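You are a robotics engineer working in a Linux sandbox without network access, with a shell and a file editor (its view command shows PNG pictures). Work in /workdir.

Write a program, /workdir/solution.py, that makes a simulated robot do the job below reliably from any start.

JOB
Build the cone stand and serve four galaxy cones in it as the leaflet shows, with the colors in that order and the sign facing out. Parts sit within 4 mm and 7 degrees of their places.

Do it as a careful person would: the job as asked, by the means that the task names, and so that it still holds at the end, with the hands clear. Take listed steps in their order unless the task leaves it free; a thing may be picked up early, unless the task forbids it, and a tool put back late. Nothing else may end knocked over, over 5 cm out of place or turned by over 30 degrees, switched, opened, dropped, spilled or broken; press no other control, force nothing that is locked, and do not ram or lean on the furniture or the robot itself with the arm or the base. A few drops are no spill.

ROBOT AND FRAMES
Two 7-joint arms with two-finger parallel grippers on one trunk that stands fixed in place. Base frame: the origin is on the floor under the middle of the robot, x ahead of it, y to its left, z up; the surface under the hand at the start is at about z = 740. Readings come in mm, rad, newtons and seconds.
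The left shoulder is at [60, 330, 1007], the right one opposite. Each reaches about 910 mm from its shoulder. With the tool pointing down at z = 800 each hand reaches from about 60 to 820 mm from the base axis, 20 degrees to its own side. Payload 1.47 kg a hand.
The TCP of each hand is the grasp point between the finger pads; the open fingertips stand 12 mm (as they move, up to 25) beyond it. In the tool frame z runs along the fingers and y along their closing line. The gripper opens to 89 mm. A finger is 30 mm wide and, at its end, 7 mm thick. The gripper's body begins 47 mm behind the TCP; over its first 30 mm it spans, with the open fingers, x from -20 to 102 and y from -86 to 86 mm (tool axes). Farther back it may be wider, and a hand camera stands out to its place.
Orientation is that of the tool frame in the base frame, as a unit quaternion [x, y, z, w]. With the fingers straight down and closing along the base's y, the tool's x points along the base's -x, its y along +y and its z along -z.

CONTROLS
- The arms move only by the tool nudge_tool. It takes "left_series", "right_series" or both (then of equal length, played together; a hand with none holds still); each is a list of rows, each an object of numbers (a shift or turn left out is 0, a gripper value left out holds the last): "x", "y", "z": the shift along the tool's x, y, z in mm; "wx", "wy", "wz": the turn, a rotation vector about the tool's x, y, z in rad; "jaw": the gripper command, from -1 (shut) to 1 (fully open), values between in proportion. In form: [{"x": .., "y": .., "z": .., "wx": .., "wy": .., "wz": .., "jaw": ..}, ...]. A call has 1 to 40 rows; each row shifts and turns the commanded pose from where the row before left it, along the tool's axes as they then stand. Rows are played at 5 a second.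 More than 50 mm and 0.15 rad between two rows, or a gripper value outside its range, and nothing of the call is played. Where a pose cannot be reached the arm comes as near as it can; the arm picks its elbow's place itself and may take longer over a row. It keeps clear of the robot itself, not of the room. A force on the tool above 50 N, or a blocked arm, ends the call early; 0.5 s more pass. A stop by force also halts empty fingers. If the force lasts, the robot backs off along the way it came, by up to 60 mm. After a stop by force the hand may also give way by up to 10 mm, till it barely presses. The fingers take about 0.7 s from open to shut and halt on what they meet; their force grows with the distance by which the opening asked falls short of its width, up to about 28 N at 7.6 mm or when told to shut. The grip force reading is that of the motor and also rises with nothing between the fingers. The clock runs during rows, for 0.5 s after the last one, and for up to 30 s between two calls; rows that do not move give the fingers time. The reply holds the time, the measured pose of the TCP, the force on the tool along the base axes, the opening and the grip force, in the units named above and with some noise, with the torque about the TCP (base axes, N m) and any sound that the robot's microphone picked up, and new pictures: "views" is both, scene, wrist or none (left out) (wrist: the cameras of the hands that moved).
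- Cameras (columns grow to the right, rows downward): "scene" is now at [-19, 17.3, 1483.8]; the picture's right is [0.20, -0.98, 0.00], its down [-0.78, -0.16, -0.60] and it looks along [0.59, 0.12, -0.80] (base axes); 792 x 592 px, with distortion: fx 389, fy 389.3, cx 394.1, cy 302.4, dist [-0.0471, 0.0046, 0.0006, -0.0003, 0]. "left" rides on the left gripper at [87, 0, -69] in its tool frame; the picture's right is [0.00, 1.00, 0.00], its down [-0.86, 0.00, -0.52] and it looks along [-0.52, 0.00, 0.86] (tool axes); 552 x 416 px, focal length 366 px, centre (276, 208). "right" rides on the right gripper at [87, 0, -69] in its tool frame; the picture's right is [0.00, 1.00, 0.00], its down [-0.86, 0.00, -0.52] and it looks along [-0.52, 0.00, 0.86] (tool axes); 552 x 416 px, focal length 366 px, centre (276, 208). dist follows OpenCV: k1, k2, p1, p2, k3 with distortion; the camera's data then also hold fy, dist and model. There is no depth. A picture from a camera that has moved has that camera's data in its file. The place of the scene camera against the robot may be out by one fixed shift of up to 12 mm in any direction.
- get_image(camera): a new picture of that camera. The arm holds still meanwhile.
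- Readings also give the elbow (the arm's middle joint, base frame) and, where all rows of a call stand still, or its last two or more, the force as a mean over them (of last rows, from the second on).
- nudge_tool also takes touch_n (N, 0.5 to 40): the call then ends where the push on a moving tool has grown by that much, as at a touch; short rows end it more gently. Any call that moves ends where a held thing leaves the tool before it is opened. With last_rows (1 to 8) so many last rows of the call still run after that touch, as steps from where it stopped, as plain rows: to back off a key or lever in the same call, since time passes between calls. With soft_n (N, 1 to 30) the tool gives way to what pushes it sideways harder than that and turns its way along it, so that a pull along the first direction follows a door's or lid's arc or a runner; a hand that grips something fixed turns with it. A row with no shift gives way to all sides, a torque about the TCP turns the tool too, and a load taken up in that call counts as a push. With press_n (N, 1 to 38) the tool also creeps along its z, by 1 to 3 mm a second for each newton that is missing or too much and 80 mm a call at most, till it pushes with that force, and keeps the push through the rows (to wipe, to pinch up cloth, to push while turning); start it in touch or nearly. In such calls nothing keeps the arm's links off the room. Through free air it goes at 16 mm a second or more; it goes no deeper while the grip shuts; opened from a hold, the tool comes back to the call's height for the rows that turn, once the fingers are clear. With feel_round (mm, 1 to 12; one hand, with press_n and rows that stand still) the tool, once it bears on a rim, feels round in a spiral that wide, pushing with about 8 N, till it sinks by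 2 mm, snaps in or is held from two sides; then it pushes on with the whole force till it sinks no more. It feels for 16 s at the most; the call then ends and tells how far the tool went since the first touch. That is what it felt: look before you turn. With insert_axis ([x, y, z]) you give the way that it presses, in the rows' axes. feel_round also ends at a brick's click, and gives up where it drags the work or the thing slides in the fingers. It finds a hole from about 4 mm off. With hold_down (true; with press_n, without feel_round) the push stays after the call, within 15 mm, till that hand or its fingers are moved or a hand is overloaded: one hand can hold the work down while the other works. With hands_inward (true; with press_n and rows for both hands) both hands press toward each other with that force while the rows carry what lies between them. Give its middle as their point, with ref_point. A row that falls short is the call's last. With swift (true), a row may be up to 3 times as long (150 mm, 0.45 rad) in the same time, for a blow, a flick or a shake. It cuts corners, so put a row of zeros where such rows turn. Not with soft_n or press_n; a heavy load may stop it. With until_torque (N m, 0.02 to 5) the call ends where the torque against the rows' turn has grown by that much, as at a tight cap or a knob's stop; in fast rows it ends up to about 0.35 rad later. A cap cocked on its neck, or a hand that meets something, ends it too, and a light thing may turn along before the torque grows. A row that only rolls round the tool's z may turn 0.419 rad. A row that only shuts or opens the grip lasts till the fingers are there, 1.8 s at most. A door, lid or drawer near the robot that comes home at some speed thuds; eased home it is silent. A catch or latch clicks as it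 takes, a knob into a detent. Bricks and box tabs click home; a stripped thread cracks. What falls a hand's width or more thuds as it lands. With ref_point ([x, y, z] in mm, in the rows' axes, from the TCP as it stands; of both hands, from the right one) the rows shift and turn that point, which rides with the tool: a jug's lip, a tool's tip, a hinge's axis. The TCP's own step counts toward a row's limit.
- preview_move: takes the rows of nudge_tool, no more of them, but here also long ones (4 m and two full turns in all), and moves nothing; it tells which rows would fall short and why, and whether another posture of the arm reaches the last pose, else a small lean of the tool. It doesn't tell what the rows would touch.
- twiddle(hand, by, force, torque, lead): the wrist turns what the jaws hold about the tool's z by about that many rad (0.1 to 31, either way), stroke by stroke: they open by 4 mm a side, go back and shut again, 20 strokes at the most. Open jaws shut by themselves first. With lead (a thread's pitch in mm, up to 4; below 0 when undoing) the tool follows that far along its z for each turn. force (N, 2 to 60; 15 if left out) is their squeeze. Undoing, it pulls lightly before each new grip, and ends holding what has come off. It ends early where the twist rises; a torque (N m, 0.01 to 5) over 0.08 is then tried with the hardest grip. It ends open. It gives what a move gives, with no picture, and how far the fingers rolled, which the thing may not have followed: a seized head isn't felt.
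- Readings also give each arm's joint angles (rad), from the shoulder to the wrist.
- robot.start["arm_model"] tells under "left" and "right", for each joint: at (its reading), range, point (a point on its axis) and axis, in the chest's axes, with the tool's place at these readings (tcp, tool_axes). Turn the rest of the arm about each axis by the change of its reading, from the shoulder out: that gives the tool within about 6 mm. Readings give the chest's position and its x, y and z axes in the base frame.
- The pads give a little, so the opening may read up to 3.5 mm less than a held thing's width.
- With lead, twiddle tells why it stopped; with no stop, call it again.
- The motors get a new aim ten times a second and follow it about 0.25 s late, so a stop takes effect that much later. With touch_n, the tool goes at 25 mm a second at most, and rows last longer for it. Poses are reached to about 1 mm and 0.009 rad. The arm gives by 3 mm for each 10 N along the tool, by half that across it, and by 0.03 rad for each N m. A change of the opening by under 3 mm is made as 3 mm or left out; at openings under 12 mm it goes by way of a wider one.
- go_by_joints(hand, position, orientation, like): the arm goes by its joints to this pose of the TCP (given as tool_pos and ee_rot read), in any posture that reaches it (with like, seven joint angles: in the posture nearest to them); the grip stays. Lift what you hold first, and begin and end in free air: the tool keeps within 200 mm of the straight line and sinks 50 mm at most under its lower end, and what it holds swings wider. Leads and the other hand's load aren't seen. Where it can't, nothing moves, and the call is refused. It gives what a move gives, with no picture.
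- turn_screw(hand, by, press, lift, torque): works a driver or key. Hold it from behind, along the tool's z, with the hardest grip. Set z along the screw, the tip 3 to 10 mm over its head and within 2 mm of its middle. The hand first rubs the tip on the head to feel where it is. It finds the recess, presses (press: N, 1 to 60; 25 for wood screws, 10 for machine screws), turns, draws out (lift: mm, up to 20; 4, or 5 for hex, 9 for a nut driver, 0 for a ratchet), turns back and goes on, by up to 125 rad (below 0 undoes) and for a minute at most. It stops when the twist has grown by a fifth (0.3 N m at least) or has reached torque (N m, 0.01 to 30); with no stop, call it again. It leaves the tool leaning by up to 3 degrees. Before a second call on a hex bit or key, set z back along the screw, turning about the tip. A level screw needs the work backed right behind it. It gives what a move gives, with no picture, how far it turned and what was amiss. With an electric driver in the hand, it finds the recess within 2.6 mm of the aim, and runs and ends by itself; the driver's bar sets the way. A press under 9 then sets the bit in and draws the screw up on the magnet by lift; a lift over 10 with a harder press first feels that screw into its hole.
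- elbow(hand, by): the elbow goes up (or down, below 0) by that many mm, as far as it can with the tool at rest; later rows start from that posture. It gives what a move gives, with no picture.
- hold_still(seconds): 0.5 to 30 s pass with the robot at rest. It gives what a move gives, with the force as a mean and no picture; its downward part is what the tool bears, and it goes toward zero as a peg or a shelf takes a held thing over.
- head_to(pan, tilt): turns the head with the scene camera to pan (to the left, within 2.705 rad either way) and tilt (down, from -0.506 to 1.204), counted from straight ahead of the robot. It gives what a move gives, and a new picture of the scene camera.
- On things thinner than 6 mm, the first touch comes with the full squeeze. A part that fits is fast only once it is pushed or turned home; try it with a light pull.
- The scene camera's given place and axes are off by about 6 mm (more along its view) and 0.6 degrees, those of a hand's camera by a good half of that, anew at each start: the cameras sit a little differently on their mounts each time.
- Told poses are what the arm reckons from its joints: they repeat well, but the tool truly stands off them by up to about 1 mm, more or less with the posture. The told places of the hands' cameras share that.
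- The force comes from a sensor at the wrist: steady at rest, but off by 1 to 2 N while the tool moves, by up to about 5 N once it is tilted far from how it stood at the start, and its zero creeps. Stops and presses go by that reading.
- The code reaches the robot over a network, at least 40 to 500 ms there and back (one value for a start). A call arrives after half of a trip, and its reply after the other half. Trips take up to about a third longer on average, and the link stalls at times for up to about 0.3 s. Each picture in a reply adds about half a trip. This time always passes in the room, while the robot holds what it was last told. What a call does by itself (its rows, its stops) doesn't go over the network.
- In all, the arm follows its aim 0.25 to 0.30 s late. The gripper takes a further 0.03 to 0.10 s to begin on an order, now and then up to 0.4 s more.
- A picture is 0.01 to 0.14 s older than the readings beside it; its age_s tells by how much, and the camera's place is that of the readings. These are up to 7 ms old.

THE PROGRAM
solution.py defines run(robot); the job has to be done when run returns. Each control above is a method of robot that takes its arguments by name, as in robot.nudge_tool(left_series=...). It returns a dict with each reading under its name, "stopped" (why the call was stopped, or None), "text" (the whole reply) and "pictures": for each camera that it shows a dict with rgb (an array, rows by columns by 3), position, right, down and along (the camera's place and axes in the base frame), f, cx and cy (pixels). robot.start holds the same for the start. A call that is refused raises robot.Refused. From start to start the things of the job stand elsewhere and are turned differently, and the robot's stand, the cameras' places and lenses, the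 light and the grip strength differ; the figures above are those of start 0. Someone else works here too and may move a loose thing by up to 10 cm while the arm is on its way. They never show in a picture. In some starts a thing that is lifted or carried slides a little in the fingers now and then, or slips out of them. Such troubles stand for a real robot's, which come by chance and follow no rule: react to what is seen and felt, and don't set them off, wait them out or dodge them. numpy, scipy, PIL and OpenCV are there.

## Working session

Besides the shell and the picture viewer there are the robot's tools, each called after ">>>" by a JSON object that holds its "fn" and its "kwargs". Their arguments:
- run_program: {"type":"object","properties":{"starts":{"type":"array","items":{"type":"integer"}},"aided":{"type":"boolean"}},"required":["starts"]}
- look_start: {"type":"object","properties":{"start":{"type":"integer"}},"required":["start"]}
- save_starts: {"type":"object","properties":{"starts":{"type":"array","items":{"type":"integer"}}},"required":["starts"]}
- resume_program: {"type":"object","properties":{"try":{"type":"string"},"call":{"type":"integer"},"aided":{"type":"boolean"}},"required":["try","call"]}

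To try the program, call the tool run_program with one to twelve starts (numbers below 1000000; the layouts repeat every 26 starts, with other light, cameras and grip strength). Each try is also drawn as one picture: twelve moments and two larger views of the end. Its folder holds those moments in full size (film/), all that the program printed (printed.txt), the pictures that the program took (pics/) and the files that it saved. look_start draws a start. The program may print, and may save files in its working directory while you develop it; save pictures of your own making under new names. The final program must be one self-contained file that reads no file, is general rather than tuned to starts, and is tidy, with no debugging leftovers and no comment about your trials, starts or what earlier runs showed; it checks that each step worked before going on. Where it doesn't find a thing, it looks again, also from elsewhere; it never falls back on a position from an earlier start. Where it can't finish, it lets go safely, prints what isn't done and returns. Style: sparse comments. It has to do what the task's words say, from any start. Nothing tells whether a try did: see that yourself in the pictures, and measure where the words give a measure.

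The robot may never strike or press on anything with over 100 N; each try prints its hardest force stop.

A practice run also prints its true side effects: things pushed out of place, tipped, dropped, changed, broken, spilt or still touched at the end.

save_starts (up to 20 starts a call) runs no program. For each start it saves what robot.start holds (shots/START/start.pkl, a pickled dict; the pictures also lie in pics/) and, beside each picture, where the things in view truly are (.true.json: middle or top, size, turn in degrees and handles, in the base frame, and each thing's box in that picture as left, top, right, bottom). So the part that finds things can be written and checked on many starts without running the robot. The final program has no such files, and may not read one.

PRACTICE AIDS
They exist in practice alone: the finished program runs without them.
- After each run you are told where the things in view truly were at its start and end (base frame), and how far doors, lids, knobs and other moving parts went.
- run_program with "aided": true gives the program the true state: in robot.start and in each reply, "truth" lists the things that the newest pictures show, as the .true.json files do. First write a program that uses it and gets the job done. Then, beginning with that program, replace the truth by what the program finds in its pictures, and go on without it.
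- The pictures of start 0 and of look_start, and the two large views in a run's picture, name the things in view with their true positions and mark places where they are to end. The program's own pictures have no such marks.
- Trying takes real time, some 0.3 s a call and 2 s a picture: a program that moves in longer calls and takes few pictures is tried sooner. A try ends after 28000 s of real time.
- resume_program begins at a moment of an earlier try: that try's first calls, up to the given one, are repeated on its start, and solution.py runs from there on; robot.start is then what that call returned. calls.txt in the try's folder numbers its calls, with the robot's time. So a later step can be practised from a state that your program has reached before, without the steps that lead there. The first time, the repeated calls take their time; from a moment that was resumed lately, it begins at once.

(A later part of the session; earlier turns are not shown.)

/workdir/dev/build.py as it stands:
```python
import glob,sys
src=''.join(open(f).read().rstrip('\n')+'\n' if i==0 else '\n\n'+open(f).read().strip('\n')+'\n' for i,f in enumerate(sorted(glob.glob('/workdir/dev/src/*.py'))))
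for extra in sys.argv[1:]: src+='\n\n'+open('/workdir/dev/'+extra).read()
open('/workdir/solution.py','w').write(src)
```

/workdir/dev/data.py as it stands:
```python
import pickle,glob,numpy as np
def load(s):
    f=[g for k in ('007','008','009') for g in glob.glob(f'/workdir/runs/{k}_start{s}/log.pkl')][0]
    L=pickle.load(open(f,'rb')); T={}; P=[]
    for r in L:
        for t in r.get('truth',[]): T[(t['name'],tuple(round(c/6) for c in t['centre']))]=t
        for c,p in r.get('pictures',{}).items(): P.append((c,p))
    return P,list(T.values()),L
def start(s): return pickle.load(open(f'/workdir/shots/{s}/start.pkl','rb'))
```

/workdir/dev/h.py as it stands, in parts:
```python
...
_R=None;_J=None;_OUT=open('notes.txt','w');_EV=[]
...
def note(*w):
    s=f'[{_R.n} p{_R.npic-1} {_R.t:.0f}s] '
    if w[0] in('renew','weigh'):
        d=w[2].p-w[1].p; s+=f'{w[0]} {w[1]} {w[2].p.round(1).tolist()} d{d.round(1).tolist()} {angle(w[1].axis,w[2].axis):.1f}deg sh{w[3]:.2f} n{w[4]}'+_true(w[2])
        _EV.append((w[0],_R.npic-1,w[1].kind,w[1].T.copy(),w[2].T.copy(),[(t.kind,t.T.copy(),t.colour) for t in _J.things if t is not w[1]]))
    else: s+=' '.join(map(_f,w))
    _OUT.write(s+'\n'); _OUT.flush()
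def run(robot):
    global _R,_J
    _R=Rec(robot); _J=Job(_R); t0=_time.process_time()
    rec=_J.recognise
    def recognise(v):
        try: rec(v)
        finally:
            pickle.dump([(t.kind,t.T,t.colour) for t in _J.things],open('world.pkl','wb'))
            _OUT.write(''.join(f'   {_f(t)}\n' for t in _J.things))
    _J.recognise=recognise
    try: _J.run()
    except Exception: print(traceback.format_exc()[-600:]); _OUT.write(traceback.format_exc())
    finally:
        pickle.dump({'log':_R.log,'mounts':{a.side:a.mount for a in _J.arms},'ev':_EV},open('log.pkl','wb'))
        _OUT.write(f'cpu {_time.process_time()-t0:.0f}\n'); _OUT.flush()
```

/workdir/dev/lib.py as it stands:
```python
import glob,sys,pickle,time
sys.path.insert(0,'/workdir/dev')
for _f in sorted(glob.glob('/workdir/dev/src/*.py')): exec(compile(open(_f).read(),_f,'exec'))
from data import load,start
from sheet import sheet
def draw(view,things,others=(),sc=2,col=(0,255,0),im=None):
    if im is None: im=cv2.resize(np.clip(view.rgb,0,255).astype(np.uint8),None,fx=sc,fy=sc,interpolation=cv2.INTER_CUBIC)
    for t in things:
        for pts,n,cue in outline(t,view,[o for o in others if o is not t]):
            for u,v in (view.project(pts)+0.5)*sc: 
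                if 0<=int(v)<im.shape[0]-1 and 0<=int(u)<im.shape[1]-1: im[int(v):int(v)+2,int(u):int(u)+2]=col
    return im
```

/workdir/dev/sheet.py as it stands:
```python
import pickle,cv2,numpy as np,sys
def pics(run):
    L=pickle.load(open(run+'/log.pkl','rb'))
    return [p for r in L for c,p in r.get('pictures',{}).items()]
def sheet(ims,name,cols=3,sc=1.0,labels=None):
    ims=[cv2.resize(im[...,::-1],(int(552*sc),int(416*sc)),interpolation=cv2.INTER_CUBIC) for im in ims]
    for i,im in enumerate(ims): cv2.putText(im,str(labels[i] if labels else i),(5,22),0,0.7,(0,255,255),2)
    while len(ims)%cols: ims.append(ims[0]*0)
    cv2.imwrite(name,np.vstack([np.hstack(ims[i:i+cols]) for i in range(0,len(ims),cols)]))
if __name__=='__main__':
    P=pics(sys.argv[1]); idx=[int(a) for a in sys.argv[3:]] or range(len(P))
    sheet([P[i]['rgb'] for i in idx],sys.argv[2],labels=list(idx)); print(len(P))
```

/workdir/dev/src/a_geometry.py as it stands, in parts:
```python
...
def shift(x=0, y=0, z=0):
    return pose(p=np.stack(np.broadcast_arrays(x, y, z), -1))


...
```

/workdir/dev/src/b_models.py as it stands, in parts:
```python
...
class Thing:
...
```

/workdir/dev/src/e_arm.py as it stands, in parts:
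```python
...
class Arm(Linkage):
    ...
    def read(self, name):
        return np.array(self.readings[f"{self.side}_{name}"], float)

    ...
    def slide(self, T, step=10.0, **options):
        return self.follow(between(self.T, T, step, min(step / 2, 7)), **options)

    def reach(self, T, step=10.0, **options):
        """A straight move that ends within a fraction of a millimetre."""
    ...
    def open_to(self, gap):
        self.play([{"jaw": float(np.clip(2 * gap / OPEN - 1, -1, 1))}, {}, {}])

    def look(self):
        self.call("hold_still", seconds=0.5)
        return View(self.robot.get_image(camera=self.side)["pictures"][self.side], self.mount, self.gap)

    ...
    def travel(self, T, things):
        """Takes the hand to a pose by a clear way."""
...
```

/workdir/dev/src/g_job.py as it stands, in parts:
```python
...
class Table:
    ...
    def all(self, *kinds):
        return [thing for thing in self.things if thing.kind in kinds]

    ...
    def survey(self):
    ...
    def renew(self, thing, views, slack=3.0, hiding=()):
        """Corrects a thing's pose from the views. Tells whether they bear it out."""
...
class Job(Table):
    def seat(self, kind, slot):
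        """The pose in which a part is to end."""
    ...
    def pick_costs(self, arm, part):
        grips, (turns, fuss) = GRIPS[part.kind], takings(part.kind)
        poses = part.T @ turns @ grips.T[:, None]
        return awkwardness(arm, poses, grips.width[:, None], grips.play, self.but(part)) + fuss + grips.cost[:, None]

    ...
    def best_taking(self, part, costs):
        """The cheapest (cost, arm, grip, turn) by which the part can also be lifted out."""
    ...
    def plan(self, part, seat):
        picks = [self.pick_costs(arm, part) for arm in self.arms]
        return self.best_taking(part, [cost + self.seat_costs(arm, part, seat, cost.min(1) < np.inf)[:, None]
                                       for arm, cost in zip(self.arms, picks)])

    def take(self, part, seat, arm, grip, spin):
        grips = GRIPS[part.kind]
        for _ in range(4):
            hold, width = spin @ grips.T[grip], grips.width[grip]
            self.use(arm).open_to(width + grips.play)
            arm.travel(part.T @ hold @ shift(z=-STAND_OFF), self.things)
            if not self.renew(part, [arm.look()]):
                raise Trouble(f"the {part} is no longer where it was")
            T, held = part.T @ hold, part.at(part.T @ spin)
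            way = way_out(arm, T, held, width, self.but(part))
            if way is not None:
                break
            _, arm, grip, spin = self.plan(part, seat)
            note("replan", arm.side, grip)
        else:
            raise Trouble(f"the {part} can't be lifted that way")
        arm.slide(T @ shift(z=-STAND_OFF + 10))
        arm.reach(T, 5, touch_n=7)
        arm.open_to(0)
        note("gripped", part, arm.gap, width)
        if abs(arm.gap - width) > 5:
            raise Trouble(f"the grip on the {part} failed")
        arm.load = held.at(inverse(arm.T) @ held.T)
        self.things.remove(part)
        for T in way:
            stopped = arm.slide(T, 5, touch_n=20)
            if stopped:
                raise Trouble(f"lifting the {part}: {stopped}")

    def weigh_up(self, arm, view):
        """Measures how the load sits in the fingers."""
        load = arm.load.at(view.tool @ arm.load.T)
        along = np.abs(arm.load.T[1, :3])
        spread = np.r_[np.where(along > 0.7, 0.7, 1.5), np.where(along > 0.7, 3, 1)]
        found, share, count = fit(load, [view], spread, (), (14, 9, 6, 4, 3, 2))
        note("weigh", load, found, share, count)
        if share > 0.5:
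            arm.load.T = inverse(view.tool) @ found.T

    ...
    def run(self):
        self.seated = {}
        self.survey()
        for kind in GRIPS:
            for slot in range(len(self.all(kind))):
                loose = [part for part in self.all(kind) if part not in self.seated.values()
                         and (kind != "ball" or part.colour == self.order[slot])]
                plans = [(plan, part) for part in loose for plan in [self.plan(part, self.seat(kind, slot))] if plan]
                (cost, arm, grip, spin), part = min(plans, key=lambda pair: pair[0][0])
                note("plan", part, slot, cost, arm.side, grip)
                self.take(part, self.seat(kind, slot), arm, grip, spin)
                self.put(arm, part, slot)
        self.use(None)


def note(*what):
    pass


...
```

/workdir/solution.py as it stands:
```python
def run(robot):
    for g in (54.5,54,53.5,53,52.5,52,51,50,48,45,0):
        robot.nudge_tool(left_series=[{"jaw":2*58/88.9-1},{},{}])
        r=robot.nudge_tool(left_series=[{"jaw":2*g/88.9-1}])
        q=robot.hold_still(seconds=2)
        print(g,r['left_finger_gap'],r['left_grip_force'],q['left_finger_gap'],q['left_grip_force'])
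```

```bash
cd /workdir/dev; python3 - <<'E'
s=open('src/g_job.py').read()
s=s.replace("        arm.open_to(0)\n","        arm.open_to(self.squeeze(part, width))\n")
s=s.replace("    def weigh_up(self","""    def squeeze(self, part, width):
        return 0

    def weigh_up(self""")
s=s.replace("""        self.seated = {}
        self.survey()
        for kind in GRIPS:
            for slot in range(len(self.all(kind))):
""","""        self.seated = {}
        self.survey()
        self.build()

    def build(self):
        for kind in GRIPS:
            for slot in range(len(self.all(kind))):
                if (kind, slot) in self.seated:
                    continue
                note("step", kind, slot)
""")
open('src/g_job.py','w').write(s)
h=open('h.py').read()
h=h.replace("    else: s+=' '.join(map(_f,w))\n","""    elif w[0]=='step':
        _CK[_R.n]=dump_state(_J); s+='step '+' '.join(map(_f,w[1:]))
    else: s+=' '.join(map(_f,w))
""")
h=h.replace("_EV=[]\n","""_EV=[];_CK={};_STATE=None
def dump_state(J):
    keep={k:v for k,v in J.__dict__.items() if k not in('robot','arms') and not callable(v)}
    def enc(x):
        if isinstance(x,Thing): return ('THING',[i for i,t in enumerate(J.things) if t is x][0])
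        if isinstance(x,dict): return {k:enc(v) for k,v in x.items()}
        if isinstance(x,list): return [enc(v) for v in x]
        return x
    return pickle.dumps({'things':[{k:v for k,v in t.__dict__.items() if k!='model'} for t in J.things],'rest':enc(keep),'mounts':[a.mount for a in J.arms]})
def load_state(J,b):
    d=pickle.loads(b); th=[]
    for x in d['things']:
        t=Thing(x['kind'],x['T']); t.__dict__.update(x); th.append(t)
    def dec(x):
        if isinstance(x,tuple) and len(x)==2 and x[0]=='THING': return th[x[1]]
        if isinstance(x,dict): return {k:dec(v) for k,v in x.items()}
        if isinstance(x,list): return [dec(v) for v in x]
        return x
    J.__dict__.update(dec(d['rest']))
    for a,m in zip(J.arms,d['mounts']): a.mount=m
""")
h=h.replace("    try: _J.run()\n","""    try:
        if _STATE: _R.n=_STATE[0]; load_state(_J,_STATE[1]); _J.build()
        else: _J.run()
""")
h=h.replace("'ev':_EV}","'ev':_EV,'ck':_CK}")
open('h.py','w').write(h)
open('build.py','w').write('''import glob,sys,pickle
src=''.join(open(f).read().rstrip('\\n')+'\\n' if i==0 else '\\n\\n'+open(f).read().strip('\\n')+'\\n' for i,f in enumerate(sorted(glob.glob('/workdir/dev/src/*.py'))))
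for extra in sys.argv[1:]:
    if ':' in extra:
        run,n=extra.split(':'); ck=pickle.load(open(glob.glob(f'/workdir/runs/{run}*/log.pkl')[0],'rb'))['ck']
        src+=f'\\n_STATE=({n},{ck[int(n)]!r})\\n'
    else: src+='\\n\\n'+open('/workdir/dev/'+extra).read()
open('/workdir/solution.py','w').write(src)
''')
open('x1.py','w').write('''
def _sq(self,part,width):
    n=len([k for k in self.seated if k[0]==part.kind])
    g={'cone':[48.5,47.5,46.5,45.5],'ball':[0,0,0,0],'wafer':[0,8,9,10]}.get(part.kind,[0]*4)[n]
    note('ask',g,width); return g
Job.squeeze=_sq
''')
E
sed -i 's/if abs(arm.gap - width) > 5:/if abs(arm.gap - width) > 7:/' src/g_job.py; python3 build.py h.py x1.py
```

```text
(no output)
```

>>> {"fn": "run_program", "kwargs": {"starts": [7], "aided": true}}

```text
start 7: the program ran to its end; ended at 891 s after 390 calls; force stops 0; side effects: cone wafer0 broken; picture: runs/018_start7/film.png
truly, at the start (base frame, mm): cone stand base middle [445.0, 74.0, 749.0], turned -22.0 degrees; galaxy sign middle [797.0, -215.0, 772.0], turned -90.0 degrees; stand pillar middle [628.0, -178.0, 791.0], turned -155.0 degrees; stand pillar middle [741.0, -155.0, 791.0], turned -152.0 degrees; holed rail middle [651.0, 371.0, 764.0], turned 0.0 degrees; waffle cone middle [529.0, 524.0, 754.0], turned -99.0 degrees; blue ice cream ball middle [725.0, -314.0, 762.0], turned 174.0 degrees; wafer roll middle [616.0, -248.0, 783.0], turned -90.0 degrees; waffle cone middle [488.0, 271.0, 754.0], turned 3.0 degrees; pink ice cream ball middle [678.0, 96.0, 762.0], turned 35.0 degrees; wafer roll middle [652.0, -248.0, 783.0], turned -90.0 degrees; waffle cone middle [615.0, 267.0, 754.0], turned -102.0 degrees; black ice cream ball middle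 [892.0, -273.0, 762.0], turned 37.0 degrees; wafer roll middle [688.0, -248.0, 783.0], turned -90.0 degrees; waffle cone middle [454.0, 464.0, 762.0], turned -116.0 degrees; purple ice cream ball middle [541.0, -187.0, 771.0], turned 170.0 degrees
truly, at the end (base frame, mm): cone stand base middle [445.0, 74.0, 749.0], turned -22.0 degrees; galaxy sign middle [429.0, 35.0, 774.0], turned -23.0 degrees; stand pillar middle [313.0, 143.0, 791.0], turned -102.0 degrees; holed rail middle [450.0, 87.0, 828.0], turned -22.0 degrees; waffle cone middle [529.0, 523.0, 754.0], turned -99.0 degrees; blue ice cream ball middle [355.0, 126.0, 846.0], turned -62.0 degrees; wafer roll middle [616.0, -248.0, 783.0], turned -90.0 degrees; waffle cone middle [543.0, 48.0, 805.0], turned -7.0 degrees; pink ice cream ball middle [418.0, 100.0, 846.0], turned -9.0 degrees; wafer roll middle [652.0, -248.0, 783.0], turned -90.0 degrees; waffle cone middle [481.0, 75.0, 806.0], turned -61.0 degrees; black ice cream ball middle [892.0, -273.0, 762.0], turned 37.0 degrees; wafer roll middle [688.0, -248.0, 783.0], turned -90.0 degrees; waffle cone middle [309.0, 54.0, 772.0], turned -19.0 degrees; purple ice cream ball middle [541.0, -187.0, 771.0], turned 170.0 degrees; wafer roll middle [724.0, -248.0, 783.0], turned -90.0 degrees
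Traceback (most recent call last):
  File "solution.py", line 1320, in run
    else: _J.run()
          ~~~~~~^^
  File "solution.py", line 1226, in run
    self.build()
    ~~~~~~~~~~^^
  File "solution.py", line 1237, in build
    (cost, arm, grip, spin), part = min(plans, key=lambda pair: pair[0][0])
                                    ~~~^^^^^^^^^^^^^^^^^^^^^^^^^^^^^^^^^^^^
ValueError: min() iterable argument is empty
```

```bash
cd /workdir; grep -n "step cone 0" runs/018_start7/notes.txt; sed -n '/step cone 0/,$p' runs/018_start7/notes.txt | sed 's/stopped in row \([0-9]*\).*as the tool got/TOUCH\1/' | cut -c1-200
```

```text
57:[185 p33 401s] step cone 0
[185 p33 401s] step cone 0
[185 p33 401s] plan cone@[452.6, 463.0, 763.3]^[-0.897, 0.435] 0 2.23 left 26
[189 p34 424s] renew cone [455.4, 466.0, 761.8] d[2.8, 3.0, -1.5] 3.4deg sh0.93 n207 err[0.4, -1.0, 0.8] tilt87.2/87
[193 p34 432s] ask 48.50 51.00
[194 p34 434s] gripped cone@[455.4, 466.0, 761.8]^[-0.874, 0.484] 48.80 51.00
[200 p35 450s] weigh cone [353.3, 123.8, 914.4] d[-0.6, 0.2, -2.0] 3.2deg sh0.46 n101 err[10.3, 26.8, -5.6] tilt3.3/26
[200 p35 450s] renew base [444.8, 76.8, 751.4] d[0.4, 3.5, -0.7] 0.0deg sh0.85 n41 err[-0.2, 2.8, 2.4] tilt0.1/0
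[208 p35 466s] insert cone [0.0, 0.0] 0.63 None [0.4, 0.3, -0.1]
[213 p36 473s] renew cone [356.3, 127.7, 801.3] d[0.9, -0.4, -1.5] 1.3deg sh0.17 n35 err[47.3, 73.7, 29.3] tilt1.2/79
[213 p36 473s] step cone 1
[213 p36 473s] plan cone@[527.0, 524.3, 756.0]^[-0.976, 0.109] 1 2.56 left 25
[218 p37 501s] renew cone [528.8, 525.2, 754.0] d[1.8, 0.9, -1.9] 1.1deg sh0.89 n194 err[-0.2, 1.2, 0.0] tilt78.7/79
[222 p37 509s] ask 47.50 51.00
[223 p37 512s] gripped cone@[528.8, 525.2, 754.0]^[-0.976, 0.093] 47.20 51.00
[229 p38 528s] weigh cone [416.5, 101.3, 916.3] d[0.1, -0.3, 0.4] 1.0deg sh0.14 n30 err[107.5, 47.3, 144.3] tilt0.7/79
[229 p38 528s] renew base [443.3, 74.8, 750.9] d[-1.5, -2.0, -0.4] 0.0deg sh0.92 n139 err[-1.7, 0.8, 1.9] tilt0.0/0
[237 p38 545s] insert cone [0.0, 0.0] 1.24 None [1.1, -0.8, -0.8]
[242 p39 551s] renew cone [417.6, 100.4, 802.4] d[0.6, -0.3, -0.0] 1.2deg sh0.12 n27 err[108.6, 46.4, 30.4] tilt1.1/79
[242 p39 551s] step cone 2
[242 p39 551s] plan cone@[614.2, 267.5, 756.3]^[-0.958, 0.216] 2 4.25 left 27
[247 p40 571s] renew cone [617.1, 266.9, 755.9] d[3.0, -0.6, -0.5] 3.7deg sh0.77 n159 err[2.1, -0.1, 1.9] tilt82.7/78
[251 p40 578s] ask 46.50 51.00
[252 p40 580s] gripped cone@[617.1, 266.9, 755.9]^[-0.97, 0.206] 49.10 51.00
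[258 p41 598s] weigh cone [479.5, 74.3, 916.9] d[-0.3, -0.2, 0.5] 4.0deg sh1.00 n226 err[1.5, 0.3, -2.1] tilt3.9/5
[258 p41 598s] renew base [445.1, 75.8, 750.3] d[1.8, 1.0, -0.6] 0.1deg sh0.69 n59 err[0.1, 1.8, 1.3] tilt0.1/0
[266 p41 614s] insert cone [0.0, 0.0] 2.25 None [0.0, 0.2, 3.5]
[271 p42 621s] renew cone [483.4, 78.0, 801.4] d[1.6, 2.2, -0.5] 4.6deg sh0.73 n143 err[2.4, 3.0, -4.6] tilt4.7/1
[271 p42 621s] step cone 3
[271 p42 621s] plan cone@[486.9, 271.3, 756.0]^[0.001, -0.986] 3 5.06 left 30
[275 p43 630s] renew cone [487.3, 271.5, 756.2] d[0.4, 0.2, 0.2] 1.1deg sh0.89 n216 err[-0.7, 0.5, 2.2] tilt81.4/79
[279 p43 638s] ask 45.50 51.00
[280 p43 639s] gripped cone@[487.3, 271.5, 756.2]^[-0.002, -0.989] 48.10 51.00
[285 p44 652s] weigh cone [544.4, 48.9, 914.2] d[0.4, 0.5, -1.0] 1.0deg sh0.78 n142 err[0.4, 2.9, -0.8] tilt1.4/3
[285 p44 652s] renew base [445.1, 75.8, 750.3] d[0.0, 0.0, 0.0] 0.0deg sh0.00 n0 err[0.1, 1.8, 1.3] tilt0.1/0
[293 p44 666s] insert cone [0.0, 0.0] 11.86 TOUCH12 [1.3, 0.1, -0.5]
[299 p44 683s] insert cone [1.0, 0.0] 11.26 TOUCH12 [1.3, 0.1, 0.3]
[305 p44 700s] insert cone [0.5, 0.9] 10.96 TOUCH13 [1.3, 0.2, -0.6]
[311 p44 717s] insert cone [-0.5, 0.9] 10.36 TOUCH13 [1.3, 0.2, -0.5]
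[317 p44 734s] insert cone [-1.0, 0.0] 10.37 TOUCH13 [1.2, 0.0, 0.1]
[322 p44 750s] insert cone [-0.5, -0.9] 10.36 TOUCH13 [1.2, 0.2, -0.1]
[328 p44 769s] insert cone [0.5, -0.9] -0.04 None [2.0, -0.5, 1.8]
[333 p45 776s] renew cone [544.2, 49.2, 803.9] d[-0.4, -0.7, 1.9] 1.8deg sh0.90 n190 err[0.2, 1.2, -2.1] tilt1.7/2
[333 p45 776s] step ball 0
[333 p45 776s] plan blue ball@[723.6, -313.8, 765.5]^[-0.011, -0.001] 0 5.00 right 6
[338 p46 794s] renew blue ball [724.9, -315.0, 767.2] d[1.3, -1.2, 1.7] 2.8deg sh0.76 n135 err[-0.1, -1.0, 5.2] tilt3.1/0
[342 p46 802s] ask 0 52.92
[343 p46 803s] gripped blue ball@[724.9, -315.0, 767.2]^[-0.027, -0.047] 53.60 52.92
[348 p47 815s] weigh blue ball [355.6, 129.2, 903.6] d[0.3, 1.7, 0.4] 1.7deg sh0.66 n137 err[0.6, 1.2, 4.6] tilt1.6/3
[348 p47 815s] renew cone [355.4, 127.2, 802.7] d[-0.0, -0.9, -0.0] 1.7deg sh0.17 n22 err[46.4, 73.2, 30.7] tilt1.7/79
[355 p47 826s] insert ball [0.0, 0.0] 1.46 None [0.3, -0.2, -1.2]
[360 p48 832s] renew blue ball [358.6, 130.8, 872.0] d[3.2, 2.7, -1.7] 1.7deg sh0.24 n42 err[3.6, 5.8, 26.0] tilt1.7/0
[360 p48 832s] step ball 1
[360 p48 832s] plan pink ball@[677.3, 96.5, 764.8]^[-0.038, -0.009] 1 5.20 left 6
[368 p49 854s] renew pink ball [679.1, 96.6, 766.4] d[1.8, 0.1, 1.6] 3.8deg sh0.71 n123 err[1.1, 0.6, 4.4] tilt2.2/0
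[372 p49 861s] ask 0 52.92
[373 p49 863s] gripped pink ball@[679.1, 96.6, 766.4]^[0.025, -0.029] 53.60 52.92
[378 p50 872s] weigh pink ball [418.5, 98.6, 903.3] d[1.9, -0.5, 0.7] 3.6deg sh0.65 n99 err[1.5, -1.4, 4.3] tilt3.4/2
[378 p50 872s] renew cone [417.2, 100.5, 802.4] d[0.1, -0.1, -0.0] 2.0deg sh0.17 n21 err[-63.8, 25.5, -3.6] tilt1.9/0
[385 p50 883s] insert ball [0.0, 0.0] 1.49 None [-0.1, -0.6, -0.9]
[390 p51 890s] renew pink ball [416.7, 101.0, 874.0] d[-0.3, 0.4, 0.6] 11.0deg sh0.18 n31 err[-1.3, 1.0, 28.0] tilt11.0/0
[390 p51 890s] step ball 2
Traceback (most recent call last):
  File "solution.py", line 1320, in run
    else: _J.run()
          ~~~~~~^^
  File "solution.py", line 1226, in run
    self.build()
    ~~~~~~~~~~^^
  File "solution.py", line 1237, in build
    (cost, arm, grip, spin), part = min(plans, key=lambda pair: pair[0][0])
                                    ~~~^^^^^^^^^^^^^^^^^^^^^^^^^^^^^^^^^^^^
ValueError: min() iterable argument is empty
cpu 153
```

View /workdir/runs/018_start7/film.png

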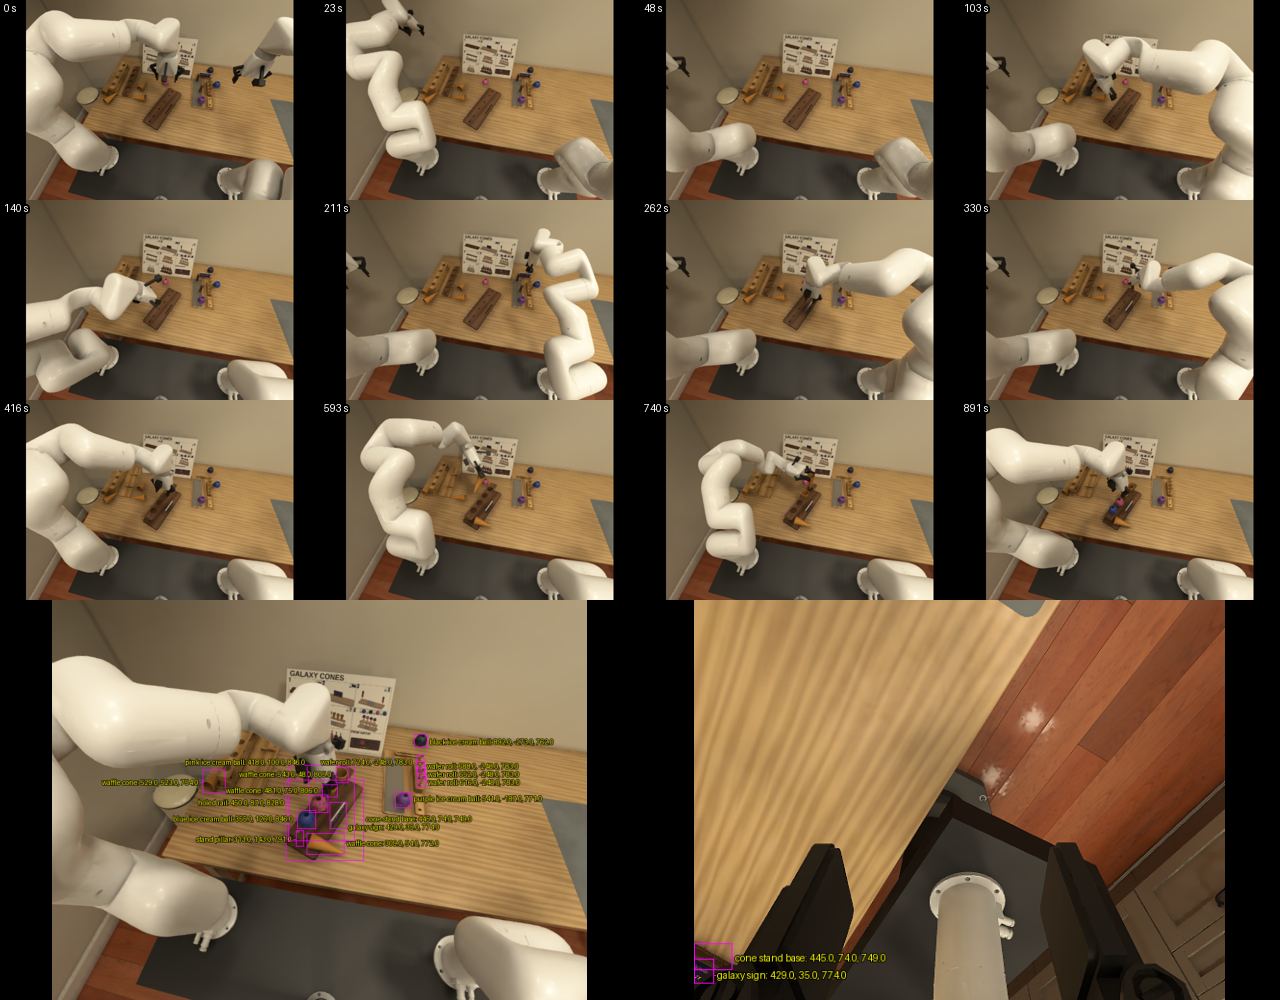

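```bash
cd /workdir/dev; cat > x1.py <<'E'
def _exp(self):
    seqs=[[46.5],[55,52,49,46],[53,49.6,46.6],[52.5,46.5]]
    for part,seq in zip(sorted(self.all('cone'),key=lambda c:c.p[0]),seqs):
        cost,arm,grip,spin=self.plan(part,self.seat('cone',1)); grips=GRIPS['cone']
        hold=spin@grips.T[grip]
        self.use(arm).open_to(63)
        arm.travel(part.T@hold@shift(z=-STAND_OFF),self.things)
        self.renew(part,[arm.look()]); T=part.T@hold
        arm.slide(T@shift(z=-60)); arm.reach(T,5,touch_n=7)
        out=[]
        for k in range(5):
            for g in seq: arm.open_to(g)
            out.append(f"{arm.gap}/{arm.read('grip_force')}")
            arm.open_to(60)
        print(part.p.round(),grip,grips.T[grip][:3,2].round(2),grips.T[grip][:3,3].round(),seq,*out)
        arm.slide(T@shift(z=-70))
Job.build=_exp
E
python3 build.py h.py x1.py 018:185
```

```text
(no output)
```

>>> {"fn": "resume_program", "kwargs": {"try": "018_start7", "call": 185}}

```text
start 7: the program ran to its end; ended at 641 s after 107 calls; force stops 0; side effects: none; picture: runs/019_start7/film.png
truly, at the start (base frame, mm): cone stand base middle [445.0, 74.0, 749.0], turned -22.0 degrees; galaxy sign middle [797.0, -215.0, 772.0], turned -90.0 degrees; stand pillar middle [628.0, -178.0, 791.0], turned -155.0 degrees; stand pillar middle [741.0, -155.0, 791.0], turned -152.0 degrees; holed rail middle [651.0, 371.0, 764.0], turned 0.0 degrees; waffle cone middle [529.0, 524.0, 754.0], turned -99.0 degrees; blue ice cream ball middle [725.0, -314.0, 762.0], turned 174.0 degrees; wafer roll middle [616.0, -248.0, 783.0], turned -90.0 degrees; waffle cone middle [488.0, 271.0, 754.0], turned 3.0 degrees; pink ice cream ball middle [678.0, 96.0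, 762.0], turned 35.0 degrees; wafer roll middle [652.0, -248.0, 783.0], turned -90.0 degrees; waffle cone middle [615.0, 267.0, 754.0], turned -102.0 degrees; black ice cream ball middle [892.0, -273.0, 762.0], turned 37.0 degrees; wafer roll middle [688.0, -248.0, 783.0], turned -90.0 degrees; waffle cone middle [454.0, 464.0, 762.0], turned -116.0 degrees; purple ice cream ball middle [541.0, -187.0, 771.0], turned 170.0 degrees
truly, at the end (base frame, mm): cone stand base middle [445.0, 74.0, 749.0], turned -22.0 degrees; galaxy sign middle [429.0, 35.0, 774.0], turned -23.0 degrees; stand pillar middle [313.0, 143.0, 791.0], turned -103.0 degrees; stand pillar middle [587.0, 31.0, 791.0], turned -130.0 degrees; holed rail middle [449.0, 87.0, 828.0], turned -22.0 degrees; blue ice cream ball middle [725.0, -314.0, 762.0], turned 174.0 degrees; wafer roll middle [616.0, -248.0, 783.0], turned -90.0 degrees; waffle cone middle [488.0, 271.0, 754.0], turned 2.0 degrees; pink ice cream ball middle [678.0, 96.0, 762.0], turned 35.0 degrees; wafer roll middle [652.0, -248.0, 783.0], turned -90.0 degrees; waffle cone middle [617.0, 266.0, 754.0], turned -105.0 degrees; black ice cream ball middle [892.0, -273.0, 762.0], turned 37.0 degrees; wafer roll middle [688.0, -248.0, 783.0], turned -90.0 degrees; waffle cone middle [456.0, 466.0, 761.0], turned -119.0 degrees; purple ice cream ball middle [541.0, -187.0, 771.0], turned 170.0 degrees; wafer roll middle [724.0, -248.0, 783.0], turned -90.0 degrees
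[455. 466. 762.] 26 [ 0.87 -0.   -0.5 ] [-10.   0.  59.] [46.5] 48.4/3.6 48.1/3.9 48.1/4.7 48.1/4.9 48.1/5.4
[487. 271. 756.] 30 [ 1. -0. -0.] [-11.   0.  53.] [55, 52, 49, 46] 48.1/5.3 48.1/5.7 48.1/6.0 48.1/5.8 48.1/5.8
[529. 525. 754.] 25 [ 0.71 -0.   -0.71] [-12.   0.  65.] [53, 49.6, 46.6] 49.1/7.5 48.8/7.1 48.8/6.3 48.8/6.4 48.8/6.5
[614. 267. 755.] 12 [-0.71 -0.   -0.71] [ 8.  0. 61.] [52.5, 46.5] 49.1/7.2 48.1/2.7 48.1/4.6 48.1/3.0 48.1/4.7
```

```bash
cd /workdir/dev; cat > x1.py <<'E'
def _goto(self,part,ok):
    grips=GRIPS[part.kind]
    costs=[np.where(ok[:,None],self.pick_costs(a,part),np.inf) for a in self.arms]
    got=self.best_taking(part,costs)
    if not got: return None
    cost,arm,grip,spin=got; hold=spin@grips.T[grip]; w=grips.width[grip]
    self.use(arm).open_to(w+grips.play)
    arm.travel(part.T@hold@shift(z=-STAND_OFF),self.things)
    self.renew(part,[arm.look()]); T=part.T@hold
    arm.slide(T@shift(z=-60)); arm.reach(T,5,touch_n=7)
    return arm,grip,T,w
def _exp(self):
    g=GRIPS['cone']; n=0
    for part in sorted(self.all('cone'),key=lambda c:c.p[0]):
      try:
        r=_goto(self,part,g.width>50.5 if n!=2 else (g.width>30)&(g.width<46))
        if not r: continue
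        arm,grip,T,w=r; out=[]
        seq=[[46,45.5,45,44.5,44,43.5,43],[46,46.3,46.6,46.9,47.2,47.5,47.8],list(np.round(w-1.7-np.array([3.3,3.3,3.8,4.3,4.8,5.3]),1)),[45.7]*7][n]; n+=1
        for a in seq:
            arm.open_to(w+6); arm.open_to(a)
            out.append(f"{a}:{arm.gap}/{arm.read('grip_force')}")
        arm.open_to(w+12)
        print(part.p[:2].round(),grip,round(w,1),*out)
        arm.slide(T@shift(z=-70))
      except Trouble as e: print(e)
    for part,a in zip(self.all('wafer'),(0,7,8,9.5)):
      try:
        r=_goto(self,part,GRIPS['wafer'].width>0)
        if not r: continue
        arm,grip,T,w=r; arm.open_to(a); print('roll',a,arm.gap,arm.read('grip_force'),end='; ')
        arm.open_to(25); arm.slide(T@shift(z=-70))
      except Trouble as e: print(e)
Job.build=_exp
E
python3 build.py h.py x1.py
```

```text
(no output)
```

>>> {"fn": "run_program", "kwargs": {"starts": [2,10,12,13], "aided": true}}

```text
start 2: the program ran to its end; ended at 405 s after 216 calls; force stops 0; side effects: cone roll0 broken; picture: runs/020_start2/film.png
truly, at the start (base frame, mm): cone stand base middle [544.0, 174.0, 749.0], turned 172.0 degrees; galaxy sign middle [797.0, -165.0, 772.0], turned -90.0 degrees; stand pillar middle [538.0, -259.0, 782.0], turned -51.0 degrees; stand pillar middle [602.0, -161.0, 788.0], turned 34.0 degrees; holed rail middle [651.0, 421.0, 764.0], turned 0.0 degrees; waffle cone middle [697.0, 595.0, 760.0], turned 172.0 degrees; blue ice cream ball middle [619.0, 30.0, 762.0], turned 84.0 degrees; wafer roll middle [616.0, -198.0, 783.0], turned -90.0 degrees; waffle cone middle [553.0, 602.0, 754.0], turned 126.0 degrees; pink ice cream ball middle [490.0, 41.0, 762.0], turned -1.0 degrees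; wafer roll middle [652.0, -198.0, 783.0], turned -90.0 degrees; waffle cone middle [506.0, 344.0, 754.0], turned -92.0 degrees; black ice cream ball middle [676.0, -81.0, 771.0], turned 136.0 degrees; wafer roll middle [688.0, -198.0, 783.0], turned -90.0 degrees; waffle cone middle [802.0, 596.0, 754.0], turned 121.0 degrees; purple ice cream ball middle [676.0, -257.0, 762.0], turned 83.0 degrees
truly, at the end (base frame, mm): cone stand base middle [544.0, 174.0, 749.0], turned 172.0 degrees; galaxy sign middle [797.0, -165.0, 772.0], turned -90.0 degrees; stand pillar middle [538.0, -259.0, 782.0], turned -51.0 degrees; stand pillar middle [602.0, -161.0, 788.0], turned 34.0 degrees; holed rail middle [651.0, 421.0, 764.0], turned 0.0 degrees; waffle cone middle [695.0, 595.0, 760.0], turned 172.0 degrees; blue ice cream ball middle [619.0, 30.0, 762.0], turned 84.0 degrees; wafer roll middle [616.0, -198.0, 783.0], turned -90.0 degrees; waffle cone middle [551.0, 602.0, 754.0], turned 126.0 degrees; pink ice cream ball middle [490.0, 41.0, 762.0], turned -1.0 degrees; wafer roll middle [653.0, -198.0, 783.0], turned -90.0 degrees; waffle cone middle [508.0, 344.0, 754.0], turned -95.0 degrees; black ice cream ball middle [676.0, -81.0, 771.0], turned 136.0 degrees; wafer roll middle [688.0, -198.0, 783.0], turned -90.0 degrees; waffle cone middle [802.0, 596.0, 754.0], turned 121.0 degrees; purple ice cream ball middle [676.0, -257.0, 762.0], turned 83.0 degrees
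[506. 344.] 27 51.0 46:48.5/5.6 45.5:48.5/7.8 45:47.5/8.9 44.5:47.5/8.2 44:47.2/8.9 43.5:46.9/9.1 43:46.5/9.6
[552. 603.] 28 51.0 46:47.9/5.2 46.3:47.9/5.2 46.6:48.5/3.5 46.9:48.5/2.6 47.2:48.5/3.0 47.5:48.5/2.8 47.8:48.8/1.5
[696. 596.] 71 45.2 40.2:42.9/7.3 40.2:43.2/7.7 39.7:42.9/7.6 39.2:41.9/8.5 38.7:41.9/8.1 38.2:41.2/9.2
[800. 597.] 35 51.0 45.7:48.8/7.9 45.7:48.5/7.9 45.7:48.5/7.0 45.7:48.5/7.1 45.7:48.5/7.6 45.7:48.5/7.3 45.7:48.8/7.2
roll 0 7.3 27.4; roll 7 9.9 11.2; roll 8 10.6 5.8; roll 9.5 9.6 0.0;

start 10: the program ran to its end; ended at 437 s after 213 calls; force stops 0; side effects: cone roll0 broken; picture: runs/020_start10/film.png
truly, at the start (base frame, mm): cone stand base middle [433.0, 38.0, 749.0], turned -174.0 degrees; galaxy sign middle [797.0, -215.0, 772.0], turned -90.0 degrees; stand pillar middle [653.0, -21.0, 782.0], turned 155.0 degrees; stand pillar middle [537.0, -134.0, 791.0], turned 12.0 degrees; holed rail middle [651.0, 371.0, 764.0], turned 0.0 degrees; waffle cone middle [385.0, 248.0, 754.0], turned 92.0 degrees; blue ice cream ball middle [666.0, -160.0, 771.0], turned -90.0 degrees; wafer roll middle [616.0, -248.0, 783.0], turned -90.0 degrees; waffle cone middle [650.0, 530.0, 754.0], turned 96.0 degrees; pink ice cream ball middle [634.0, -312.0, 762.0], turned 20.0 degrees; wafer roll middle [652.0, -248.0, 783.0], turned -90.0 degrees; waffle cone middle [345.0, 427.0, 754.0], turned 75.0 degrees; black ice cream ball middle [888.0, -230.0, 762.0], turned 84.0 degrees; wafer roll middle [688.0, -248.0, 783.0], turned -90.0 degrees; waffle cone middle [560.0, 215.0, 754.0], turned -20.0 degrees; purple ice cream ball middle [665.0, 185.0, 762.0], turned -98.0 degrees
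truly, at the end (base frame, mm): cone stand base middle [433.0, 38.0, 749.0], turned -174.0 degrees; galaxy sign middle [797.0, -215.0, 772.0], turned -90.0 degrees; stand pillar middle [653.0, -21.0, 782.0], turned 155.0 degrees; stand pillar middle [537.0, -134.0, 791.0], turned 12.0 degrees; holed rail middle [651.0, 371.0, 764.0], turned 0.0 degrees; waffle cone middle [383.0, 248.0, 754.0], turned 88.0 degrees; blue ice cream ball middle [666.0, -160.0, 771.0], turned -90.0 degrees; wafer roll middle [616.0, -248.0, 783.0], turned -90.0 degrees; waffle cone middle [649.0, 530.0, 754.0], turned 91.0 degrees; pink ice cream ball middle [634.0, -312.0, 762.0], turned 20.0 degrees; wafer roll middle [652.0, -247.0, 783.0], turned -90.0 degrees; waffle cone middle [342.0, 428.0, 754.0], turned 71.0 degrees; black ice cream ball middle [888.0, -230.0, 762.0], turned 84.0 degrees; wafer roll middle [688.0, -248.0, 783.0], turned -90.0 degrees; waffle cone middle [560.0, 217.0, 754.0], turned -16.0 degrees; purple ice cream ball middle [665.0, 185.0, 762.0], turned -98.0 degrees
[342. 427.] 26 51.0 46:49.2/7.2 45.5:48.0/6.5 45:48.0/6.9 44.5:47.6/7.8 44:47.2/7.6 43.5:46.8/8.0 43:46.4/8.0
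[382. 248.] 26 51.0 46:49.2/6.9 46.3:48.0/3.0 46.6:48.4/2.6 46.9:48.4/1.6 47.2:48.4/2.4 47.5:48.4/2.5 47.8:48.4/0.5
[560. 216.] 69 45.2 40.2:44.0/9.0 40.2:43.6/7.2 39.7:43.6/8.8 39.2:43.2/9.4 38.7:42.8/10.9 38.2:42.4/10.7
[649. 529.] 31 51.0 45.7:48.8/6.8 45.7:48.4/6.8 45.7:49.2/8.9 45.7:49.2/8.0 45.7:49.2/8.1 45.7:49.2/7.0 45.7:49.2/7.6
roll 0 6.4 24.2; roll 7 10.0 11.3; roll 8 10.0 11.4; roll 9.5 10.8 4.3;

start 12: the program ran to its end; ended at 165 s after 73 calls; force stops 0; side effects: none; picture: runs/020_start12/film.png
truly, at the start (base frame, mm): cone stand base middle [487.0, 191.0, 749.0], turned -1.0 degrees; galaxy sign middle [779.0, -228.0, 772.0], turned -78.0 degrees; stand pillar middle [348.0, -139.0, 782.0], turned 129.0 degrees; stand pillar middle [515.0, -97.0, 782.0], turned 16.0 degrees; holed rail middle [651.0, 371.0, 764.0], turned 0.0 degrees; waffle cone middle [720.0, 301.0, 770.0], turned 4.0 degrees; blue ice cream ball middle [616.0, -189.0, 771.0], turned 66.0 degrees; wafer roll middle [609.0, -297.0, 783.0], turned -78.0 degrees; waffle cone middle [890.0, 359.0, 756.0], turned -171.0 degrees; pink ice cream ball middle [554.0, 18.0, 762.0], turned -82.0 degrees; wafer roll middle [644.0, -290.0, 783.0], turned -78.0 degrees; waffle cone middle [477.0, 541.0, 754.0], turned 98.0 degrees; black ice cream ball middle [444.0, -38.0, 762.0], turned -43.0 degrees; wafer roll middle [679.0, -283.0, 783.0], turned -78.0 degrees; waffle cone middle [646.0, 535.0, 761.0], turned 149.0 degrees; purple ice cream ball middle [492.0, -223.0, 771.0], turned -115.0 degrees
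truly, at the end (base frame, mm): cone stand base middle [487.0, 191.0, 749.0], turned -1.0 degrees; galaxy sign middle [779.0, -228.0, 772.0], turned -78.0 degrees; stand pillar middle [348.0, -139.0, 782.0], turned 129.0 degrees; stand pillar middle [515.0, -97.0, 782.0], turned 16.0 degrees; holed rail middle [651.0, 371.0, 764.0], turned 0.0 degrees; waffle cone middle [720.0, 301.0, 770.0], turned 4.0 degrees; blue ice cream ball middle [616.0, -189.0, 771.0], turned 66.0 degrees; wafer roll middle [609.0, -297.0, 783.0], turned -78.0 degrees; waffle cone middle [890.0, 359.0, 756.0], turned -171.0 degrees; pink ice cream ball middle [554.0, 18.0, 762.0], turned -82.0 degrees; wafer roll middle [644.0, -290.0, 783.0], turned -78.0 degrees; waffle cone middle [477.0, 541.0, 754.0], turned 98.0 degrees; black ice cream ball middle [444.0, -38.0, 762.0], turned -43.0 degrees; wafer roll middle [679.0, -283.0, 783.0], turned -78.0 degrees; waffle cone middle [646.0, 535.0, 761.0], turned 149.0 degrees; purple ice cream ball middle [492.0, -223.0, 771.0], turned -115.0 degrees
run
    self.survey()
    ~~~~~~~~~~~^^
  File "solution.py", line 1039, in survey
    self.recognise(sum(seen.values(), []))
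    ~~~~~~~~~~~~~~^^^^^^^^^^^^^^^^^^^^^^^^
  File "solution.py", line 1313, in recognise
    try: rec(v)
         ~~~^^^
  File "solution.py", line 1058, in recognise
    self.add([Thing("sign", board.T @ shift(146, -15, 32) @ turn("z", -90))], views, 1)
    ~~~~~~~~^^^^^^^^^^^^^^^^^^^^^^^^^^^^^^^^^^^^^^^^^^^^^^^^^^^^^^^^^^^^^^^^^^^^^^^^^^^
  File "solution.py", line 1044, in add
    raise Trouble(f"the {thing} was not found")
<run_path>.Trouble: the sign was not found

start 13: the program ran to its end; ended at 417 s after 214 calls; force stops 0; side effects: cone roll0 broken; picture: runs/020_start13/film.png
truly, at the start (base frame, mm): cone stand base middle [443.0, 75.0, 749.0], turned 93.0 degrees; galaxy sign middle [797.0, -215.0, 772.0], turned -90.0 degrees; stand pillar middle [750.0, -157.0, 791.0], turned -123.0 degrees; stand pillar middle [402.0, -152.0, 782.0], turned 156.0 degrees; holed rail middle [651.0, 371.0, 764.0], turned 0.0 degrees; waffle cone middle [383.0, 373.0, 754.0], turned 79.0 degrees; blue ice cream ball middle [624.0, -153.0, 771.0], turned 10.0 degrees; wafer roll middle [616.0, -248.0, 783.0], turned -90.0 degrees; waffle cone middle [673.0, 539.0, 754.0], turned -88.0 degrees; pink ice cream ball middle [688.0, -313.0, 762.0], turned -28.0 degrees; wafer roll middle [652.0, -248.0, 783.0], turned -90.0 degrees; waffle cone middle [538.0, 515.0, 764.0], turned -139.0 degrees; black ice cream ball middle [904.0, -167.0, 762.0], turned -154.0 degrees; wafer roll middle [688.0, -248.0, 783.0], turned -90.0 degrees; waffle cone middle [664.0, 273.0, 754.0], turned 86.0 degrees; purple ice cream ball middle [717.0, 104.0, 762.0], turned 173.0 degrees
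truly, at the end (base frame, mm): cone stand base middle [443.0, 75.0, 749.0], turned 93.0 degrees; galaxy sign middle [797.0, -215.0, 772.0], turned -90.0 degrees; stand pillar middle [750.0, -157.0, 791.0], turned -123.0 degrees; stand pillar middle [402.0, -152.0, 782.0], turned 156.0 degrees; holed rail middle [651.0, 371.0, 764.0], turned 0.0 degrees; waffle cone middle [379.0, 374.0, 754.0], turned 82.0 degrees; blue ice cream ball middle [624.0, -153.0, 771.0], turned 10.0 degrees; wafer roll middle [616.0, -248.0, 783.0], turned -90.0 degrees; waffle cone middle [675.0, 540.0, 753.0], turned -84.0 degrees; pink ice cream ball middle [688.0, -313.0, 762.0], turned -28.0 degrees; wafer roll middle [652.0, -248.0, 783.0], turned -90.0 degrees; waffle cone middle [540.0, 514.0, 764.0], turned -137.0 degrees; black ice cream ball middle [904.0, -167.0, 762.0], turned -154.0 degrees; wafer roll middle [688.0, -247.0, 783.0], turned -89.0 degrees; waffle cone middle [663.0, 273.0, 754.0], turned 90.0 degrees; purple ice cream ball middle [717.0, 104.0, 762.0], turned 173.0 degrees
[380. 373.] 26 51.0 46:48.8/8.9 45.5:47.7/5.7 45:47.7/7.8 44.5:47.2/9.7 44:46.7/9.8 43.5:46.7/9.8 43:46.1/11.0
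[541. 513.] 24 51.0 46:47.7/7.8 46.3:48.0/4.1 46.6:48.0/4.9 46.9:48.0/3.3 47.2:48.0/3.2 47.5:48.0/2.8 47.8:48.3/1.4
[664. 273.] 72 45.2 40.2:42.9/8.0 40.2:42.4/4.6 39.7:41.9/6.6 39.2:41.6/8.3 38.7:41.6/8.7 38.2:41.3/9.0
[675. 539.] 29 51.0 45.7:47.7/7.6 45.7:47.7/7.7 45.7:48.0/7.8 45.7:48.0/7.3 45.7:48.0/7.0 45.7:48.0/7.2 45.7:48.0/7.1
roll 0 6.4 27.5; roll 7 8.8 11.9; roll 8 9.9 12.6; roll 9.5 9.9 0.0;
```

```bash
cd /workdir/dev
export OMP_NUM_THREADS=1 OPENBLAS_NUM_THREADS=1; cat > t_truth.py <<'E'
from lib import *
P,T,L=load(17)
for t in T[:16]: print({k:v for k,v in t.items() if k not in('box',)})
E
python3 t_truth.py | cut -c1-260 | head -18
```

```text
{'name': 'cone stand base', 'centre': [591.0, 206.0, 749.0], 'size': [340.0, 116.0, 18.0], 'yaw': -86.0, 'tilt': 0, 'foot_top_z': [740.0, 758.0]}
{'name': 'galaxy sign', 'centre': [835.0, -116.0, 772.0], 'size': [90.0, 6.0, 52.0], 'yaw': -87.0, 'tilt': 0, 'foot_top_z': [746.0, 798.0]}
{'name': 'stand pillar', 'centre': [464.0, 154.0, 782.0], 'size': [22.0, 22.0, 84.0], 'yaw': -39.0, 'tilt': 0, 'foot_top_z': [740.0, 824.0]}
{'name': 'stand pillar', 'centre': [488.0, -23.0, 751.0], 'size': [22.0, 22.0, 84.0], 'yaw': -108.0, 'tilt': 90, 'foot_top_z': [738.0, 763.0]}
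{'name': 'holed rail', 'centre': [651.0, 471.0, 764.0], 'size': [330.0, 54.0, 8.0], 'yaw': 0.0, 'tilt': 0, 'foot_top_z': [760.0, 768.0]}
{'name': 'waffle cone', 'centre': [605.0, 634.0, 754.0], 'size': [51.0, 51.0, 115.0], 'yaw': 91.0, 'tilt': 78, 'foot_top_z': [718.0, 791.0]}
{'name': 'blue ice cream ball', 'centre': [613.0, -22.0, 767.0], 'size': [54.0, 54.0, 45.0], 'yaw': 107.0, 'tilt': 28, 'foot_top_z': [732.0, 802.0]}
{'name': 'wafer roll', 'centre': [656.0, -158.0, 783.0], 'size': [11.0, 11.0, 75.0], 'yaw': -87.0, 'tilt': 0, 'foot_top_z': [746.0, 821.0]}
{'name': 'waffle cone', 'centre': [345.0, 349.0, 754.0], 'size': [51.0, 51.0, 115.0], 'yaw': 17.0, 'tilt': 78, 'foot_top_z': [718.0, 791.0]}
{'name': 'pink ice cream ball', 'centre': [427.0, -208.0, 762.0], 'size': [54.0, 54.0, 45.0], 'yaw': -59.0, 'tilt': 0, 'foot_top_z': [740.0, 785.0]}
{'name': 'wafer roll', 'centre': [692.0, -156.0, 783.0], 'size': [11.0, 11.0, 75.0], 'yaw': -87.0, 'tilt': 0, 'foot_top_z': [746.0, 821.0]}
{'name': 'waffle cone', 'centre': [875.0, 642.0, 754.0], 'size': [51.0, 51.0, 115.0], 'yaw': 36.0, 'tilt': 79, 'foot_top_z': [712.0, 795.0]}
{'name': 'black ice cream ball', 'centre': [461.0, -69.0, 762.0], 'size': [54.0, 54.0, 45.0], 'yaw': 147.0, 'tilt': 0, 'foot_top_z': [740.0, 785.0]}
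{'name': 'wafer roll', 'centre': [728.0, -155.0, 783.0], 'size': [11.0, 11.0, 75.0], 'yaw': -87.0, 'tilt': 0, 'foot_top_z': [746.0, 821.0]}
{'name': 'waffle cone', 'centre': [889.0, 482.0, 754.0], 'size': [51.0, 51.0, 115.0], 'yaw': -57.0, 'tilt': 79, 'foot_top_z': [712.0, 795.0]}
{'name': 'purple ice cream ball', 'centre': [461.0, 64.0, 762.0], 'size': [54.0, 54.0, 45.0], 'yaw': -149.0, 'tilt': 0, 'foot_top_z': [740.0, 785.0]}
```

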